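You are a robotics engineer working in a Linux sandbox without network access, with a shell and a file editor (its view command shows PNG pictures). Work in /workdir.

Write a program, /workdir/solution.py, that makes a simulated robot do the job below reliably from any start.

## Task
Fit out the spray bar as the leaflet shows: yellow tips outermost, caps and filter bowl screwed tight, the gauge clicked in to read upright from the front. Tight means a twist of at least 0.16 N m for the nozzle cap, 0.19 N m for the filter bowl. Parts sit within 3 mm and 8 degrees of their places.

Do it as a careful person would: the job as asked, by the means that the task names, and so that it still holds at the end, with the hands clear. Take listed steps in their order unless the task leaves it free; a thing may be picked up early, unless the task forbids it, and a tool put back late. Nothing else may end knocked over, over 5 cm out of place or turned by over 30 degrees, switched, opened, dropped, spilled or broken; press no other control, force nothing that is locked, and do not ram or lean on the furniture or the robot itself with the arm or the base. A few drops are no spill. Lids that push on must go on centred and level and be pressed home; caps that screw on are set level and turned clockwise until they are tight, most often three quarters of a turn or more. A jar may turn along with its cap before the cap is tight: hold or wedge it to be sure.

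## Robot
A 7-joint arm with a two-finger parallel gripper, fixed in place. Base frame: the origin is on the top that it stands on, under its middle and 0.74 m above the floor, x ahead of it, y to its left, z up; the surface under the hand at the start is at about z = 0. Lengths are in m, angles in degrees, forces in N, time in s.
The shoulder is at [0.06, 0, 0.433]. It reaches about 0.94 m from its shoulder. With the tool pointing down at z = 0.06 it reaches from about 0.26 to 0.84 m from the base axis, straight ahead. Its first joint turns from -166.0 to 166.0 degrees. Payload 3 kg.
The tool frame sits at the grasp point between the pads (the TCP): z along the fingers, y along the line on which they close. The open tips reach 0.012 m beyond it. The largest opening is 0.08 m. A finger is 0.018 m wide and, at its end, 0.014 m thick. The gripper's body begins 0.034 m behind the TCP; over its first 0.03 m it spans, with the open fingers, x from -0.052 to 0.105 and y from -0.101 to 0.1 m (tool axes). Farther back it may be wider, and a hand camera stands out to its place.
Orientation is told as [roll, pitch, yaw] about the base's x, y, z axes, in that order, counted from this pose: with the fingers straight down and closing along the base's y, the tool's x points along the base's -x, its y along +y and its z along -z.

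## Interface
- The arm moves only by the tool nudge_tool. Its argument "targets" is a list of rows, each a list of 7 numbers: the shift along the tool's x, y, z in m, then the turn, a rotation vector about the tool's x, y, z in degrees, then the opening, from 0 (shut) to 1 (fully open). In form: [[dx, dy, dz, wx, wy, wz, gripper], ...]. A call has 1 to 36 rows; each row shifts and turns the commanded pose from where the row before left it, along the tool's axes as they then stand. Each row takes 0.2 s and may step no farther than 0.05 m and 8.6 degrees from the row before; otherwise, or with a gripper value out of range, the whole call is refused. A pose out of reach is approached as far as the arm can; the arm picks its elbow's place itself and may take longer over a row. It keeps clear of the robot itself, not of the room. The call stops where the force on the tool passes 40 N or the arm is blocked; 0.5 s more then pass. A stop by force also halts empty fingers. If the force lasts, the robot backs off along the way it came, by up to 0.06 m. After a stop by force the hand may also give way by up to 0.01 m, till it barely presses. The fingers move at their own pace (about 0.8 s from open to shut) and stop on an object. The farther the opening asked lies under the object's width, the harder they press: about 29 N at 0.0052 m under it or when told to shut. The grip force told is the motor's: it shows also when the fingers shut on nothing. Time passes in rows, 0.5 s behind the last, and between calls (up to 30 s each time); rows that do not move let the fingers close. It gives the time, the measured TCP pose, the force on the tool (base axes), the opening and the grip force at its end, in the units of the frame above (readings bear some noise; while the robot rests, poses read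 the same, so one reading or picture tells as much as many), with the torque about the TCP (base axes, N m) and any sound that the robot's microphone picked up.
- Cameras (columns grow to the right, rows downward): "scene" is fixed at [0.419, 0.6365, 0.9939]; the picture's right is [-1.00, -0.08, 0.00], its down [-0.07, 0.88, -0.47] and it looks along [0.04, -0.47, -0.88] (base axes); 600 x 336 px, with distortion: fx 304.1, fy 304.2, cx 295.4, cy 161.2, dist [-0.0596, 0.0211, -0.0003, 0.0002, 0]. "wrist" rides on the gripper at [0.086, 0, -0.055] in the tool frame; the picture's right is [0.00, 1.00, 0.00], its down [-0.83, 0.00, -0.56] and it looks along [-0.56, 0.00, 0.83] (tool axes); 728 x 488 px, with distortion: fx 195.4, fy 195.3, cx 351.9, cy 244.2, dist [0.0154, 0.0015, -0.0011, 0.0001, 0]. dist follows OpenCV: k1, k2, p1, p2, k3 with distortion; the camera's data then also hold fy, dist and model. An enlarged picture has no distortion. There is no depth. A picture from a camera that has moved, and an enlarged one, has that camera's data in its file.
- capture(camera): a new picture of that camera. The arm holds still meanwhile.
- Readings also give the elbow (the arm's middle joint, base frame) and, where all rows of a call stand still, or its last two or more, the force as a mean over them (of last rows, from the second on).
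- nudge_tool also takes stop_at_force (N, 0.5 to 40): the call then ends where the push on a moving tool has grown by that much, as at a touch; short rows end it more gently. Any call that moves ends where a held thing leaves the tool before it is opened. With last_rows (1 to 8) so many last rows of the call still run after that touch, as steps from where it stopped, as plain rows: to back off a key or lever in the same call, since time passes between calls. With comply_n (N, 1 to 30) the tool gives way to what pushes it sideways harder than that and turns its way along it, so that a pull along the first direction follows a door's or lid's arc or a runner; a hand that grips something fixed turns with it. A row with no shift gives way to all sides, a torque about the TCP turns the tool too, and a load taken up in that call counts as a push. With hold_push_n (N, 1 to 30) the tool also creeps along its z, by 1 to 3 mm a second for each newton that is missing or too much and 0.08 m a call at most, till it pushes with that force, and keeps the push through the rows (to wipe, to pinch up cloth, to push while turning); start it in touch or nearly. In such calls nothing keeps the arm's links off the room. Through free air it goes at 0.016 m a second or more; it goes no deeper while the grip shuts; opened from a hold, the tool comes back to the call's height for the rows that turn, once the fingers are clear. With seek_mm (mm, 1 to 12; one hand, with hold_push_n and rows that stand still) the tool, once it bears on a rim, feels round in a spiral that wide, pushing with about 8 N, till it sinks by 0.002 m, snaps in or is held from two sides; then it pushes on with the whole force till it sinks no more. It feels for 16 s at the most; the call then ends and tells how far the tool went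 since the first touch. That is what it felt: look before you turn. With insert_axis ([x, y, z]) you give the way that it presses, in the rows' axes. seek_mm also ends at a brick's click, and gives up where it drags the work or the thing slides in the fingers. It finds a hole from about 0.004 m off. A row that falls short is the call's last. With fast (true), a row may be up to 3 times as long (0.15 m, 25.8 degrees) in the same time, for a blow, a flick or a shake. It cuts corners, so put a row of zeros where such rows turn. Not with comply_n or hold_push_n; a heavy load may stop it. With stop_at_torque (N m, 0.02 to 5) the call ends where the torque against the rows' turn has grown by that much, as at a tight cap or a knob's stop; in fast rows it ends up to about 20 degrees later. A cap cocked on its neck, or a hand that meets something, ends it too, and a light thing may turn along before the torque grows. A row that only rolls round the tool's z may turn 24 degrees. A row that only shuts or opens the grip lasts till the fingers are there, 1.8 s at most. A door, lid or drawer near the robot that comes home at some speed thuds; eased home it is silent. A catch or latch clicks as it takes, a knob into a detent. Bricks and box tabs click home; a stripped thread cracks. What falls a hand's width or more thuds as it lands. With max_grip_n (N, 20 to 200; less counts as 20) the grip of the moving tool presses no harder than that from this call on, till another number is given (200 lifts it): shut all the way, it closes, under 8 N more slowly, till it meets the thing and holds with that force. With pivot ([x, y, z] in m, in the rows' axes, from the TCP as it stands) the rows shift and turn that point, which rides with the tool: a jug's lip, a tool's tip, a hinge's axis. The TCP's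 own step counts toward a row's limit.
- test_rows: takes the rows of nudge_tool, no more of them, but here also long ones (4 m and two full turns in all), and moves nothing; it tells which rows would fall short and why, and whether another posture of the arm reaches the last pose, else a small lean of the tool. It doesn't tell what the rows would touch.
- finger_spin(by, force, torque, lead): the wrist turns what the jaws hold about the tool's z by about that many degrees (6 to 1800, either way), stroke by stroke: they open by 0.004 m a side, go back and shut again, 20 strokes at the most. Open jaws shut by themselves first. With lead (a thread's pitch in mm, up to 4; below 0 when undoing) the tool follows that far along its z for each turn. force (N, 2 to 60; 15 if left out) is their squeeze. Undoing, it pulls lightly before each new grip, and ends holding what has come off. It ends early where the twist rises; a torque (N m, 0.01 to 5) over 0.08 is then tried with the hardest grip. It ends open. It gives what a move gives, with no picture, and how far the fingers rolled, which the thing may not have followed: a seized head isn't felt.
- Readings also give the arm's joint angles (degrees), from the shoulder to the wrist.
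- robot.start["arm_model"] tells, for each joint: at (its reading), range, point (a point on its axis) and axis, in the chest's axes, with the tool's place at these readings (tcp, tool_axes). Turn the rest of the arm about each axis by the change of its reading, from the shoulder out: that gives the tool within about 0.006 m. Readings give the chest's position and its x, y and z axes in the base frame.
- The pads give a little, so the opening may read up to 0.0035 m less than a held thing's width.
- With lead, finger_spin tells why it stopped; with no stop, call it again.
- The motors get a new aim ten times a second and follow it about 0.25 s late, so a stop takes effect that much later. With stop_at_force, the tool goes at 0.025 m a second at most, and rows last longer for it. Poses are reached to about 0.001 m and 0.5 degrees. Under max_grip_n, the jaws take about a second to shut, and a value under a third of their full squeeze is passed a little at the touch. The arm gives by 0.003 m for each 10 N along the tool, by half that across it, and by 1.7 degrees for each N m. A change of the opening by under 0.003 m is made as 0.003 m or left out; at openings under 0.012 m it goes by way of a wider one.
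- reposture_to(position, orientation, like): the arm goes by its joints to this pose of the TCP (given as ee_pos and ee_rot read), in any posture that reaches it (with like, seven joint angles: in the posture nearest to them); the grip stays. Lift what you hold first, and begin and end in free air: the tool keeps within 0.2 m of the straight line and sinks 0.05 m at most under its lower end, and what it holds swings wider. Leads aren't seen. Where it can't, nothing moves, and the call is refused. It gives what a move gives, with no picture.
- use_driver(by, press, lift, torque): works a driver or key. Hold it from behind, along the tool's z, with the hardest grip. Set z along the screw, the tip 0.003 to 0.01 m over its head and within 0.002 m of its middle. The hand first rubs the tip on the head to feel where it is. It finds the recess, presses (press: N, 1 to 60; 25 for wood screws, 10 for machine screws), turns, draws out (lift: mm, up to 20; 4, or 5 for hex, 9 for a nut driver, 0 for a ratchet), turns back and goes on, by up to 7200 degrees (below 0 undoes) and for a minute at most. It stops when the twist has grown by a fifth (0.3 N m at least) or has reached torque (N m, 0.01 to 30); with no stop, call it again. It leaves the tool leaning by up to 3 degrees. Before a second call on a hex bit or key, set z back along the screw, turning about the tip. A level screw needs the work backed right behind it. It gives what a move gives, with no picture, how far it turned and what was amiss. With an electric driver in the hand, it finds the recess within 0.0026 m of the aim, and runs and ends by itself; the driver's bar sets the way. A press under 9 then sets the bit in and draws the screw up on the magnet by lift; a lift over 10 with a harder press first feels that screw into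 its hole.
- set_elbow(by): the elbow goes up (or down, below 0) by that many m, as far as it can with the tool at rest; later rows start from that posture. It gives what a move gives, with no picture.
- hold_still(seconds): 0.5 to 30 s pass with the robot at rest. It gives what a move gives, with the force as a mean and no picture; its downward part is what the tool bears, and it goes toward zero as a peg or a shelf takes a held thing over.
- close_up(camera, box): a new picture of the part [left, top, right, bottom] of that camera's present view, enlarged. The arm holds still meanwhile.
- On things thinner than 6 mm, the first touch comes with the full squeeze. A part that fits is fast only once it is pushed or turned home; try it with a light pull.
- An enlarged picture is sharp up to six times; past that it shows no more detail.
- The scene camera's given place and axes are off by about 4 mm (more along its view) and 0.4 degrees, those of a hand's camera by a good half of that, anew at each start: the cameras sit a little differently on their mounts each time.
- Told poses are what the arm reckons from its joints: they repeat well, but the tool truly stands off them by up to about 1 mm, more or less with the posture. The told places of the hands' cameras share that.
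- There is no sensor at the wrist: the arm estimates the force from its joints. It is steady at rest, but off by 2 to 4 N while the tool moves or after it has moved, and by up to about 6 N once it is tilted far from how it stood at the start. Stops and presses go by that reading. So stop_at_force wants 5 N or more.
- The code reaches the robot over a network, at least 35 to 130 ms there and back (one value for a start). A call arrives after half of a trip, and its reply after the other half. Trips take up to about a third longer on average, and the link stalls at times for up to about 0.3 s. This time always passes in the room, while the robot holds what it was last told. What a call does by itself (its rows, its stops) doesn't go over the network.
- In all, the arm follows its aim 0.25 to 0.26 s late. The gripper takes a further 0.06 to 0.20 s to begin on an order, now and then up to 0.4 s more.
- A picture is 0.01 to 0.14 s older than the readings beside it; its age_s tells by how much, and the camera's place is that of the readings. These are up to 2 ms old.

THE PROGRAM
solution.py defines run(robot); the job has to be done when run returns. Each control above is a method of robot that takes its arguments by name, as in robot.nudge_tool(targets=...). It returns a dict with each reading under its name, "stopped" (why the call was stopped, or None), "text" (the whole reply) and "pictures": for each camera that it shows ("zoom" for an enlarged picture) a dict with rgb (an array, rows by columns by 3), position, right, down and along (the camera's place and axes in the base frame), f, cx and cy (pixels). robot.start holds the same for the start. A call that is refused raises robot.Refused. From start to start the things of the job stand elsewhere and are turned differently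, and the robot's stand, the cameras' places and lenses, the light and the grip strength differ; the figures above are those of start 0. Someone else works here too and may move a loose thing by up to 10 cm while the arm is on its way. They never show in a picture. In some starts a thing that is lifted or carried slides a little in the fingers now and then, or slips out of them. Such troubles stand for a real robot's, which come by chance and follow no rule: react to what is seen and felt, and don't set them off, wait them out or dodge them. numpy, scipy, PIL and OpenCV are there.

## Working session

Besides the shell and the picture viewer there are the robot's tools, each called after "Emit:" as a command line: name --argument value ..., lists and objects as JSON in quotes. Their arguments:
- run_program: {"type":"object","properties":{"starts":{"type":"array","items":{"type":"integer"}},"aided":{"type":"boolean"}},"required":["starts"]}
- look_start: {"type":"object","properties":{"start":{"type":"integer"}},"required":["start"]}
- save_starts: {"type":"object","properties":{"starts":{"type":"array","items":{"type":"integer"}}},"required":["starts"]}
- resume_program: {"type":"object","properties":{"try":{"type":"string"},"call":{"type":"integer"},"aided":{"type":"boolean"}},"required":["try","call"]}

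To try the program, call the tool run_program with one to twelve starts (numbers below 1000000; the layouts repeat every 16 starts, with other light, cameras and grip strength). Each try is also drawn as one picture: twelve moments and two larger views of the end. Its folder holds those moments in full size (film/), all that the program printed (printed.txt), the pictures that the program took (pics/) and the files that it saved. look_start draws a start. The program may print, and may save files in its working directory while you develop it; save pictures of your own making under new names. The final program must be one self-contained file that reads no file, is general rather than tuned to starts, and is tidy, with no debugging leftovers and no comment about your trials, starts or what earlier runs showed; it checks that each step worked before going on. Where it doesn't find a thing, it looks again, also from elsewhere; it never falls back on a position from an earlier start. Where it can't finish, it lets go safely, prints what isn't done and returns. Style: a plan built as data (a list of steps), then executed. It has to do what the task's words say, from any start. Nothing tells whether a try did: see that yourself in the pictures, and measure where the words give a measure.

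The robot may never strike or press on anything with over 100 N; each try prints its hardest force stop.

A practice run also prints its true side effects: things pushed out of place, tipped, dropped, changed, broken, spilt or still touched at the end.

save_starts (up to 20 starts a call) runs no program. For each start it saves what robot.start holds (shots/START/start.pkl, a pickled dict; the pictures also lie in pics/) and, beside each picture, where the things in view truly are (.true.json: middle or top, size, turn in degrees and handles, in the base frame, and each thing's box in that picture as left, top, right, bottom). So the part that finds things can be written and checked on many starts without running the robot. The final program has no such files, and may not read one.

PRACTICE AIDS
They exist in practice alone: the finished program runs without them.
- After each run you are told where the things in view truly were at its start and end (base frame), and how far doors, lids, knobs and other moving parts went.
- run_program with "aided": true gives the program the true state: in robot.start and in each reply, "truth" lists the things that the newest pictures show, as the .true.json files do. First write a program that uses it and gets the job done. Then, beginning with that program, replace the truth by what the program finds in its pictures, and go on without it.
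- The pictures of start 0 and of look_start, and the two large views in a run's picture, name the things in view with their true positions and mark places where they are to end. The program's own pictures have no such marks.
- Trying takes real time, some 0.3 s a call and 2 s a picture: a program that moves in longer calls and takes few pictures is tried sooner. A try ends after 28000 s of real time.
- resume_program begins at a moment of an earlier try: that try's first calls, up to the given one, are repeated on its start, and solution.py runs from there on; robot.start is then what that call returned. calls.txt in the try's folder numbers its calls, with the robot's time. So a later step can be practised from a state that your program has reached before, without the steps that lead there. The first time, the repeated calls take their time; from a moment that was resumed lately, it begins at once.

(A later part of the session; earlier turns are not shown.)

```bash
cd /workdir && ls && wc -l src/*.py && cat build.sh && cat src/a_geometry.py src/b_vision.py
```

```text
__pycache__
build.sh
cal0.npy
cal_0.npy
cal_16.npy
cal_32.npy
cal_48.npy
dev_common.py
dev_wrap.py
ex1.py
ex2.py
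ex3.py
ex4.py
ex5.py
ex6.py
ex7.py
exbase.py
exlib.py
fitshape.py
fs2.py
lg.sh
lib.py
m1.py
m2.py
m3.py
m4.py
m5.py
m6.py
meas.py
mk.sh
pics
runs
sh.sh
sheet.py
shots
solution.py
src
start0
t1.py
t2.py
t3.py
t4.py
t5.py
t6.py
t7.py
t8.py
tools.py
v
vw.py
x_four.py
x_last.py
  177 src/a_geometry.py
  337 src/b_vision.py
  314 src/c_bench.py
  169 src/d_arm.py
  206 src/e_plan.py
  387 src/f_work.py
 1590 total
#!/bin/sh
# build.sh            -> dev build (logs);  build.sh extra.py -> dev build with an extra file;  build.sh final -> clean build
cd /workdir
if [ "$1" = final ]; then cat src/*.py > solution.py; else cat src/*.py dev_common.py dev_wrap.py "$@" > solution.py; fi
python -m py_compile solution.py
"""Fits out the pretreat spray bar: finds the parts with the wrist camera and puts them on in the leaflet's order."""
from dataclasses import dataclass

import cv2
import numpy as np
from scipy import ndimage
from scipy.sparse.csgraph import dijkstra
from scipy.spatial.transform import Rotation

MM = 1e-3
UP = np.array([0., 0., 1.])
TOOL_DOWN = np.diag([-1., 1., -1.])


class Trouble(Exception):
    """Something did not go as it should."""


# ---------------------------------------------------------------- geometry

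def unit(vector):
    return vector / np.maximum(np.linalg.norm(vector, axis=-1, keepdims=True), 1e-12)


def turn(rotation_vector):
    """The matrix of a rotation vector given in degrees."""
    return Rotation.from_rotvec(rotation_vector, degrees=True).as_matrix()


def angle_between(a, b):
    return np.degrees(np.arccos(np.clip(unit(a) @ unit(b), -1, 1)))


def bearing(vector):
    return np.degrees(np.arctan2(vector[..., 1], vector[..., 0]))


def level(heading):
    """The level unit vector of a heading."""
    return np.array([np.cos(np.radians(heading)), np.sin(np.radians(heading)), 0.])


def tool_axes(heading, lean=0.):
    """Tool axes with the camera facing the heading and the fingers leaning that way from straight down."""
    return turn(UP * heading) @ turn([0, -lean, 0]) @ TOOL_DOWN


def lattice(*ranges):
    """All combinations of the ranges, one to a row."""
    return np.stack(np.meshgrid(*ranges, indexing='ij'), -1).reshape(-1, len(ranges))


@dataclass
class Frame:
    """An origin and three axes (columns)."""
    origin: np.ndarray
    axes: np.ndarray

    @staticmethod
    def on_bench(x, y, heading):
        return Frame(np.array([x, y, 0.]), turn(UP * heading))

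    def outer(self, points):
        return np.asarray(points) @ self.axes.T + self.origin

    def inner(self, points):
        return (np.asarray(points) - self.origin) @ self.axes

    def __matmul__(self, other):
        return Frame(self.outer(other.origin), self.axes @ other.axes)

    def inverse(self):
        return Frame(-self.origin @ self.axes, self.axes.T)

    def shifted(self, by):
        return Frame(self.origin + by, self.axes)


BASE = Frame(np.zeros(3), np.eye(3))


@dataclass
class Pose:
    """Where a round part is: the middle of its foot, and its axis from the foot to the head."""
    foot: np.ndarray
    axis: np.ndarray

    def at(self, height):
        return self.foot + self.axis * height

    def outer(self, frame):
        return Pose(frame.outer(self.foot), frame.axes @ self.axis)

    def inner(self, frame):
        return Pose(frame.inner(self.foot), self.axis @ frame.axes)


class Box:
    def __init__(self, frame, low, high):
        self.frame, self.low, self.high = frame, np.minimum(low, high), np.maximum(low, high)

    def distance(self, points):
        beyond = np.abs(self.frame.inner(points) - (self.low + self.high) / 2) - (self.high - self.low) / 2
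        return np.linalg.norm(np.maximum(beyond, 0), axis=-1) + np.minimum(beyond.max(-1), 0)

    def hides(self, eye, points, margin=0.):
        """Which of the points lie behind the box, seen from the eye."""
        start = self.frame.inner(eye)
        way = self.frame.inner(points) - start + 1e-12
        a, b = (self.low - margin - start) / way, (self.high + margin - start) / way
        near, far = np.minimum(a, b).max(-1), np.maximum(a, b).min(-1)
        return (near < far) & (near < 1) & (far > 0)

    def grown(self, by):
        return Box(self.frame, self.low - by, self.high + by)

    def skin(self, pitch):
        """Points all over the surface."""
        points = lattice(*(np.linspace(a, b, int(np.ceil((b - a) / pitch)) + 1) for a, b in zip(self.low, self.high)))
        return self.frame.outer(points[(np.isclose(points, self.low) | np.isclose(points, self.high)).any(1)])


class Cylinder:
    def __init__(self, pose, radius, height):
        self.pose, self.radius, self.height = pose, radius, height

    def distance(self, points):
        offset = points - self.pose.at(self.height / 2)
        along = offset @ self.pose.axis
        out = np.sqrt(np.maximum((offset * offset).sum(-1) - along ** 2, 0)) - self.radius
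        over = np.abs(along) - self.height / 2
        return np.hypot(np.maximum(out, 0), np.maximum(over, 0)) + np.minimum(np.maximum(out, over), 0)

    def skin(self, pitch):
        """Points all over the mantle."""
        across = unit(np.cross(self.pose.axis, [0.48, 0.64, 0.6]))
        angle, height = lattice(np.linspace(0, 2 * np.pi, 16, endpoint=False),
                                np.linspace(0, self.height, int(self.height / pitch) + 2)).T[..., None]
        return self.pose.at(height) + self.radius * (across * np.cos(angle) + np.cross(self.pose.axis, across) * np.sin(angle))


def clearance(points, obstacles):
    """The distance from each point to the nearest obstacle."""
    nearest = np.ones(points.shape[:-1])
    for obstacle in obstacles:
        nearest = np.minimum(nearest, obstacle.distance(points))
    return nearest


# ---------------------------------------------------------------- the robot's own shape

PAD_MIDDLE = np.array([0., 0., 0.0034])
STAND = Box(BASE, (-0.22, -0.133, 0.062), (0.147, 0.23, 0.102))
ROBOT_BODY = [
    STAND,
    Box(BASE, (-0.10, -0.10, 0.10), (0.07, 0.10, 0.25)),
    Cylinder(Pose(np.array([0.06, 0., 0.10]), UP), 0.074, 0.40),
    Cylinder(Pose(np.array([-0.17, 0.17, 0.10]), UP), 0.05, 1.2),
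]
HAND_BODY = [
    Box(BASE, (-0.021, -0.101, -0.055), (0.021, 0.101, -0.034)),
    Box(BASE, (-0.027, -0.103, -0.075), (0.027, 0.103, -0.055)),
    Box(BASE, (-0.032, -0.104, -0.135), (0.032, 0.104, -0.075)),
    Box(BASE, (-0.052, -0.016, -0.086), (-0.025, 0.016, -0.045)),
    Box(BASE, (0.03, -0.006, -0.098), (0.08, 0.006, -0.066)),
    Box(Frame(np.array([0.086, 0., -0.055]), turn([0, -34, 0])), (-0.015, -0.015, -0.028), (0.015, 0.015, 0.)),
]


def finger_boxes(gap):
    """The two fingers in the tool frame: pad, shank and root."""
    return [Box(BASE, (-half, side * (gap / 2 + inside), top), (half, side * (gap / 2 + outside), bottom))
            for side in (-1, 1)
            for half, inside, outside, top, bottom in ((0.009, 0., 0.0145, -0.006, 0.012),
                                                       (0.010, 0.009, 0.022, -0.018, -0.006),
                                                       (0.011, 0.013, 0.027, -0.034, -0.018))]


# ---------------------------------------------------------------- pictures

# Mixes of log red, green and blue that make a colour stand out against the bench.
CHANNELS = {
    'red': (1., -1., 0.),
    'yellow': (0.7, 0.3, -1.),
    'blue': (-0.7, -0.3, 1.),
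    'green': (-0.8, 1., -0.2),
    'dark': (-1 / 3, -1 / 3, -1 / 3),
    'light': (1 / 3, 1 / 3, 1 / 3),
    'pale': (1.2, -1.8, 1.2),
}


class View:
    """A picture, the frame of its camera (right, down, along) and the boxes of the hand that are in its way."""

    def __init__(self, picture, camera, blockers=()):
        self.camera, self.blockers, self.channels = camera, list(blockers), {}
        self.focal = np.array([picture['f'], picture.get('fy', picture['f'])])
        self.centre = np.array([picture['cx'], picture['cy']])
        self.dist = np.array(picture.get('dist', np.zeros(5)), float)
        self.size = np.array(picture['rgb'].shape[1::-1])
        self.log = np.log(cv2.GaussianBlur(picture['rgb'].astype(np.float32), (0, 0), 0.7) + 8)

    def project(self, points):
        local = self.camera.inner(points)
        depth = np.maximum(local[..., 2], 1e-3)
        x, y = np.clip(local[..., 0] / depth, -5, 5), np.clip(local[..., 1] / depth, -5, 5)
        k1, k2, p1, p2, k3 = self.dist
        r2 = x * x + y * y
        gain = 1 + r2 * (k1 + r2 * (k2 + r2 * k3))
        bent = [x * gain + 2 * p1 * x * y + p2 * (r2 + 2 * x * x), y * gain + 2 * p2 * x * y + p1 * (r2 + 2 * y * y)]
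        return np.stack(bent, -1) * self.focal + self.centre

    def shows(self, points, margin=0.001):
        pixels = self.project(points)
        shown = ((pixels > 3) & (pixels < self.size - 4)).all(-1) & (self.camera.inner(points)[..., 2] > 0.01)
        for box in self.blockers:
            shown &= ~box.hides(self.camera.origin, points, margin)
        return shown

    def pixels_per_metre(self, point):
        return self.focal[0] / self.camera.inner(point)[2]

    def channel(self, name):
        if name not in self.channels:
            self.channels[name] = self.log @ np.float32(CHANNELS[name])
        return self.channels[name]

    def point_at(self, pixel, height):
        """The point of that height which a pixel shows."""
        lens = np.array([[self.focal[0], 0, self.centre[0]], [0, self.focal[1], self.centre[1]], [0, 0, 1]])
        way = self.camera.axes @ np.r_[cv2.undistortPoints(np.array([[pixel]], float), lens, self.dist).ravel(), 1]
        return self.camera.origin + way * (height - self.camera.origin[2]) / min(way[2], -0.05)

    def cover(self, solids, above=-0.005):
        """The pixels that the solids cover, as far as they stand above a height."""
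        mask = np.zeros(self.size[::-1], np.uint8)
        for solid in solids:
            points = solid.skin(0.02)
            points = points[(self.camera.inner(points)[:, 2] > 0.015) & (points[:, 2] > above)]
            if len(points) > 2:
                cv2.fillConvexPoly(mask, cv2.convexHull(np.round(self.project(points)).astype(np.int32)), 1)
        return mask > 0


def sample(image, pixels):
    return ndimage.map_coordinates(image, [pixels[..., 1], pixels[..., 0]], order=1, mode='nearest')


def find_edges(view, image, points, tangents, outward, reach):
    """For points of a contour: the steepest outward fall of the image nearby, as pixels, normals and strengths."""
    pixels = view.project(points)
    normals = unit(view.project(points + 1e-5 * tangents) - pixels)[:, ::-1] * (1, -1)
    normals *= np.sign(((view.project(points + 1e-5 * outward) - pixels) * normals).sum(1))[:, None]
    steps = np.arange(-reach - 1.5, reach + 1.6, 0.5)
    profile = sample(image, pixels[:, None] + steps[:, None] * normals[:, None])
    fall = profile[:, :-4] + profile[:, 1:-3] - profile[:, 3:-1] - profile[:, 4:]
    steps = steps[2:-2]
    best = (fall * (1 - 0.3 * (steps / reach) ** 2))[:, 1:-1].argmax(1) + 1
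    before, peak, after = (fall[np.arange(len(best)), best + k] for k in (-1, 0, 1))
    offset = steps[best] + 0.5 * np.clip(0.5 * (before - after) / np.minimum(before - 2 * peak + after, -1e-6), -1, 1)
    return pixels + offset[:, None] * normals, normals, peak / 2


def solve(residuals, count):
    """One Gauss-Newton step from zero."""
    now = residuals(np.zeros(count))
    slopes = np.stack([(residuals(step) - now) / 1e-3 for step in np.eye(count) * 1e-3], 1)
    return -np.linalg.lstsq(slopes, now, rcond=None)[0]


class Shape:
    """A solid of revolution. Its outline is a list of (radius, height, coloured) in mm, where coloured
    tells whether the stretch that ends there stands out in the channel. Where the flanks mirror
    their surroundings, the rims alone make the contour."""

    def __init__(self, channel, outline, contrast=0.12, flanks=True):
        table = np.array(outline, float)
        self.channel, self.contrast, self.flanks = channel, contrast, flanks
        self.r, self.z, self.coloured = table[:, 0] * MM, table[:, 1] * MM, table[1:, 2] > 0
        self.radius, self.height = self.r.max(), self.z.max()

    def looks_coloured(self, eye, points):
        """Whether the rays from the eye through the points first meet a coloured stretch (all in own axes)."""
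        way = points - eye
        nearest, coloured = np.full(len(points), np.inf), np.zeros(len(points), bool)
        with np.errstate(all='ignore'):
            for r0, z0, r1, z1, flag in zip(self.r, self.z, self.r[1:], self.z[1:], self.coloured):
                if z0 == z1:
                    t = (z0 - eye[2]) / way[:, 2]
                    r = np.linalg.norm(eye[:2] + t[:, None] * way[:, :2], axis=1)
                    hits = [(t, (r - r0) * (r - r1) <= 0)]
                else:
                    slope = (r1 - r0) / (z1 - z0)
                    start, gain = r0 + slope * (eye[2] - z0), slope * way[:, 2]
                    a = (way[:, :2] ** 2).sum(1) - gain ** 2
                    b = way[:, :2] @ eye[:2] - start * gain
                    root = np.sqrt(b * b - a * (eye[:2] @ eye[:2] - start ** 2))
                    hits = [(t, (eye[2] + t * way[:, 2] - z0) * (eye[2] + t * way[:, 2] - z1) <= 0)
                            for t in ((-b - root) / a, (-b + root) / a)]
                for t, valid in hits:
                    first = valid & (t > 0) & (t < nearest)
                    nearest[first], coloured[first] = t[first], flag
        return coloured

    def contour(self, pose, view):
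        """The visible border of the coloured area: points, tangents and outward directions."""
        across = unit(np.cross(pose.axis, view.camera.origin - pose.foot + 1e-7))
        frame = Frame(pose.foot, np.stack([np.cross(across, pose.axis), across, pose.axis], 1))
        eye = frame.inner(view.camera.origin)
        pitch = (self.radius + self.height) / 50
        points, tangents = [], []
        for r, z in zip(self.r, self.z):
            angles = np.linspace(0, 2 * np.pi, int(2 * np.pi * r / pitch), endpoint=False)
            points.append(np.stack([r * np.cos(angles), r * np.sin(angles), z + 0 * angles], 1))
            tangents.append(np.stack([-np.sin(angles), np.cos(angles), 0 * angles], 1))
        for r0, z0, r1, z1 in zip(self.r, self.z, self.r[1:], self.z[1:]):
            cosine = 2 if z0 == z1 else (r0 + (r1 - r0) / (z1 - z0) * (eye[2] - z0)) / max(eye[0], 1e-9)
            if self.flanks and abs(cosine) < 1:
                shares = np.arange(0.5, abs(z1 - z0) / pitch)[:, None] * pitch / abs(z1 - z0)
                for side in (-1, 1):
                    radial = np.array([cosine, side * np.sqrt(1 - cosine ** 2), 0])
                    a, b = radial * r0 + UP * z0, radial * r1 + UP * z1
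                    points.append(a + (b - a) * shares)
                    tangents.append(unit(b - a) + 0 * shares)
        points, tangents = np.vstack(points), np.vstack(tangents)
        aside = unit(np.cross(tangents, points - eye))
        left, right = (self.looks_coloured(eye, points + side * 3e-5 * aside) for side in (-1, 1))
        keep = (left != right) & view.shows(frame.outer(points))
        outward = np.where(left[:, None], aside, -aside)
        return frame.outer(points[keep]), tangents[keep] @ frame.axes.T, outward[keep] @ frame.axes.T

    def search(self, pose, view, span, plane=np.eye(3)[:2]):
        """The best of a grid of shifts of the pose in a plane, and how well its contour lies on edges."""
        points, _, outward = (array[::2] for array in self.contour(pose, view))
        if len(points) < 8:
            return pose, 0.
        image, score = view.channel(self.channel), 0.
        while span > 0.0003:
            pitch = span / 6
            shifts = lattice(*[np.arange(-6, 7) * pitch] * 2) @ plane
            aside = outward * max(0.8 * pitch, 1.2 / view.pixels_per_metre(pose.foot))
            inside, outside = (sample(image, view.project(points + shifts[:, None] + side * aside)) for side in (-1, 1))
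            scores = np.clip((inside - outside) / (3 * self.contrast), -1, 1).mean(1)
            score, shift = scores.max(), shifts[scores.argmax()]
            pose, points, span = Pose(pose.foot + shift, pose.axis), points + shift, span / 4
        return pose, score

    def likeness(self, pose, view):
        """The share of the contour that has the colour inside it and not outside."""
        points, _, outward = self.contour(pose, view)
        if len(points) < 12:
            return 0.
        image, aside = view.channel(self.channel), outward * max(0.8 * MM, 1.5 / view.pixels_per_metre(pose.foot))
        inside, outside = (sample(image, view.project(points + side * aside)) for side in (-1, 1))
        return float(np.mean(inside - outside > 1.5 * self.contrast))

    def sight(self, pose, view, reach):
        """Points of the contour, each with the pixel where its edge shows, the edge's normal and its strength."""
        points, tangents, outward = self.contour(pose, view)
        return points, *find_edges(view, view.channel(self.channel), points, tangents, outward, reach)

    def fit(self, pose, view, shift_doubt, turn_doubt=(0, 0, 0), axes=np.eye(3), expected=None):
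        """Fits the contour to the edges of a view. The doubts (m and degrees, in the given axes) tell how far
        it may stray from the expected pose. Gives the pose and the share of the contour that lies on edges."""
        expected = expected or pose
        doubts = np.r_[shift_doubt, np.radians(turn_doubt), 0.4] + 1e-9
        swell, quality = 0., 0.
        for reach in (9, 6, 4, 3, 2.5, 2.5):
            points, edges, normals, strength = self.sight(pose, view, reach)
            if len(points) < 12:
                return pose, 0.
            hub, pixels = pose.at(self.height / 2), view.project(points)
            strayed = np.r_[(hub - expected.at(self.height / 2)) @ axes, np.cross(expected.axis, pose.axis) @ axes, swell]
            error = ((edges - pixels) * normals).sum(1) - swell
            moves = [axis + 0 * points for axis in axes.T] + [np.cross(axis, points - hub) for axis in axes.T]
            slopes = np.stack([((view.project(points + 1e-6 * move) - pixels) * normals).sum(1) / 1e-6
                               for move in moves] + [np.ones(len(points))], 1)
            sharp = np.clip(strength / self.contrast - 0.5, 0, 1)
            weight = np.sqrt(sharp / (1 + (3 * error / reach) ** 2) * 50 / len(points))
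            step = doubts * np.linalg.lstsq(np.vstack([np.eye(7), slopes * doubts * weight[:, None]]),
                                            np.r_[-strayed / doubts, error * weight], rcond=None)[0]
            axis = turn(np.degrees(axes @ step[3:6])) @ pose.axis
            pose = Pose(hub + axes @ step[:3] - axis * self.height / 2, axis)
            swell, quality = swell + step[6], float(np.mean((np.abs(error) < 1.8) & (strength > self.contrast)))
        return pose, quality


def disc(radius):
    return Shape('dark', [(0, 0, 0), (radius, 0, 1)])


class Dial(Shape):
    """The gauge. Its case is a mirror, so it is known by the hub, the needle and the ticks on its top."""
    HUB = disc(2.25)
    TICK_ANGLES, TICK_RADII = -13. * np.arange(21), np.where(np.arange(21) % 5, 20., 19.35) * MM

    def on_face(self, pose, radii, angles):
        across = unit(np.cross(pose.axis, [0.48, 0.64, 0.6]))
        angles = np.radians(angles)[..., None]
        directions = across * np.cos(angles) + np.cross(pose.axis, across) * np.sin(angles)
        return pose.at(self.height) + np.asarray(radii)[..., None] * directions

    def ticks(self, pose, view):
        """The angle of the scale's zero, and where each tick shows and how clearly."""
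        spokes = self.on_face(pose, np.linspace(0.006, 0.015, 12), np.arange(360.)[:, None])
        zero = ndimage.gaussian_filter1d(sample(view.channel('red'), view.project(spokes)).mean(1), 3, mode='wrap').argmax()
        radii, sides = np.arange(17, 23.1, 0.15)[:, None] * MM, np.linspace(-6, 6, 33)
        dark = sample(view.channel('dark'), view.project(self.on_face(pose, radii, zero + self.TICK_ANGLES[:, None, None] + sides)))
        dark -= np.median(dark, 2, keepdims=True)
        strength = dark.max((1, 2))
        weight = np.maximum(dark - 0.4 * strength[:, None, None], 1e-9)
        radius, side = ((weight * value).sum((1, 2)) / weight.sum((1, 2)) for value in (radii, sides))
        points = self.on_face(pose, radius, zero + self.TICK_ANGLES + side)
        return zero + np.median(side), points, strength * ((weight > 1e-6).mean((1, 2)) < 0.2)

    def needle(self, pose, view):
        return self.on_face(pose, 1., self.ticks(pose, view)[0]) - pose.at(self.height)

    def sight(self, pose, view, reach):
        zero, found, strength = self.ticks(pose, view)
        points = self.on_face(pose, self.TICK_RADII, zero + self.TICK_ANGLES)
        shown = np.repeat(np.flatnonzero(view.shows(points)), 4)
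        normals = np.resize([[1., 0.], [0., 1.], [-1., 0.], [0., -1.]], (len(shown), 2))
        return points[shown], view.project(found[shown]), normals, strength[shown]

    def likeness(self, pose, view):
        points, pixels, _, strength = self.sight(pose, view, 0)
        near = np.linalg.norm(view.project(points) - pixels, axis=1) < 0.8 * MM * view.pixels_per_metre(pose.foot)
        return float(np.mean(near & (strength > self.contrast))) if len(points) > 24 else 0.

    def search(self, pose, view, span, plane=np.eye(3)[:2]):
        hub, score = self.HUB.search(Pose(pose.at(self.height), pose.axis), view, span, plane)
        pose = Pose(hub.at(-self.height), pose.axis)
        return pose, (score + self.likeness(pose, view)) / 2


def pad_edges():
    """Edges of the black pads of the open hand, in the tool frame: points, tangents and outward directions."""
    shares = np.linspace(0, 1, 14)[:, None]
    rows = []
    for side in (-1, 1):
        for a, b, outward in (((-9, 41, -5.35), (-9, 46, -5.35), (0, 0, -1)),
                              ((9, 42.5, 9.4), (9, 47.5, 9.4), (0, 0, 1)),
                              ((9, 49.3, -4), (9, 49.3, 7), (0, 1, 0))):
            a, b, outward = (np.array(vector) * (1, side, 1) for vector in (a, b, outward))
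            rows.append(np.stack([(a + (b - a) * shares) * MM, unit(b - a) + 0 * shares, outward + 0 * shares]))
    return np.concatenate(rows, 1)


def fit_mount(pictures, told):
    """The camera's true frame in the tool frame, from pictures of the open fingers, and the share of edges found."""
    points, tangents, outward = pad_edges()
    views = [View(picture, told) for picture in pictures]
    images = [view.channel('dark') for view in views]
    doubts = np.array([2 * MM] * 3 + [0.15] * 3)

    def place(change):
        for view in views:
            view.camera = Frame(told.origin + change[:3] * doubts[:3], turn(change[3:] * doubts[3:]) @ told.axes)

    def contrast(change):
        place(change)
        return sum(np.clip(sample(image, view.project(points - outward * 0.6 * MM))
                           - sample(image, view.project(points + outward * 0.6 * MM)), -0.5, 0.5).sum()
                   for view, image in zip(views, images))

    shifts = lattice(np.arange(-3.6, 3.7, 0.4), np.arange(-3.6, 3.7, 0.4), np.arange(-7, 7.1, 1)) @ told.axes.T
    change = max((np.r_[shift, 0, 0, 0] for shift in shifts), key=contrast)
    for reach in (6, 4, 3, 2.5, 2.5):
        place(change)
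        found = [find_edges(view, image, points, tangents, outward, reach) for view, image in zip(views, images)]

        def errors(step):
            place(change + step)
            return np.concatenate([((view.project(points) - edges) * normals).sum(1)
                                   for view, (edges, normals, _) in zip(views, found)])

        sharp = np.concatenate([strength for _, _, strength in found]) > 0.15
        weight = sharp * np.sqrt(1 / (1 + (4 * errors(0) / reach) ** 2) / len(views))
        change = change + solve(lambda step: np.r_[errors(step) * weight, change + step], 6)
    quality = np.mean(sharp & (np.abs(errors(0)) < 1))
    return views[0].camera, quality


def tint_of(view):
    """Red against green and green against blue, which shadows leave alone."""
    return view.log[..., :2] - view.log[..., 1:]


def bench_tint(views):
    """The tint of the bench's green top: the commonest one among the greenish pixels."""
    tints = np.vstack([tint_of(view)[::4, ::4].reshape(-1, 2) for view in views])
    greenness = tints[:, 1] - tints[:, 0]
    return np.median(tints[greenness > np.percentile(greenness, 90) - 0.1], 0)


def sort_pixels(view, bench):
    """Masks of the colours that matter, given the bench's tint."""
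    tint, light = tint_of(view) - np.float32(bench), view.channel('light')
    masks = {'bench': np.linalg.norm(tint, axis=-1) < 0.14}
    for name, direction, strength in (('red', -9, 0.65), ('yellow', 63, 0.45), ('green', 147, 0.33), ('blue', -125, 0.45),
                                      ('neutral', -45, 0.13)):
        along, across = tint @ level(direction)[:2], tint @ level(direction + 90)[:2]
        masks[name] = (along > strength) & (np.abs(across) < 0.5 * along + 0.05)
    small = [cv2.resize(np.float32(image), None, fx=0.125, fy=0.125, interpolation=cv2.INTER_AREA)
             for image in (masks['bench'] * light, masks['bench'])]
    lit, share = (cv2.GaussianBlur(image, (0, 0), 3) + 1e-3 * image.mean() + 1e-9 for image in small)
    light = light - cv2.resize(lit / share, light.shape[::-1])
    masks['black'] = (light < -0.45) & (np.linalg.norm(tint, axis=-1) < 0.45) & ((light < -0.9) | ~masks['bench'])
    masks['pale'] = masks['neutral'] & ~masks['red'] & (light > -0.1)
    masks['grey'] = masks['neutral'] & (light < 0)
    masks['other'] = ~masks['bench']
    return masks
```

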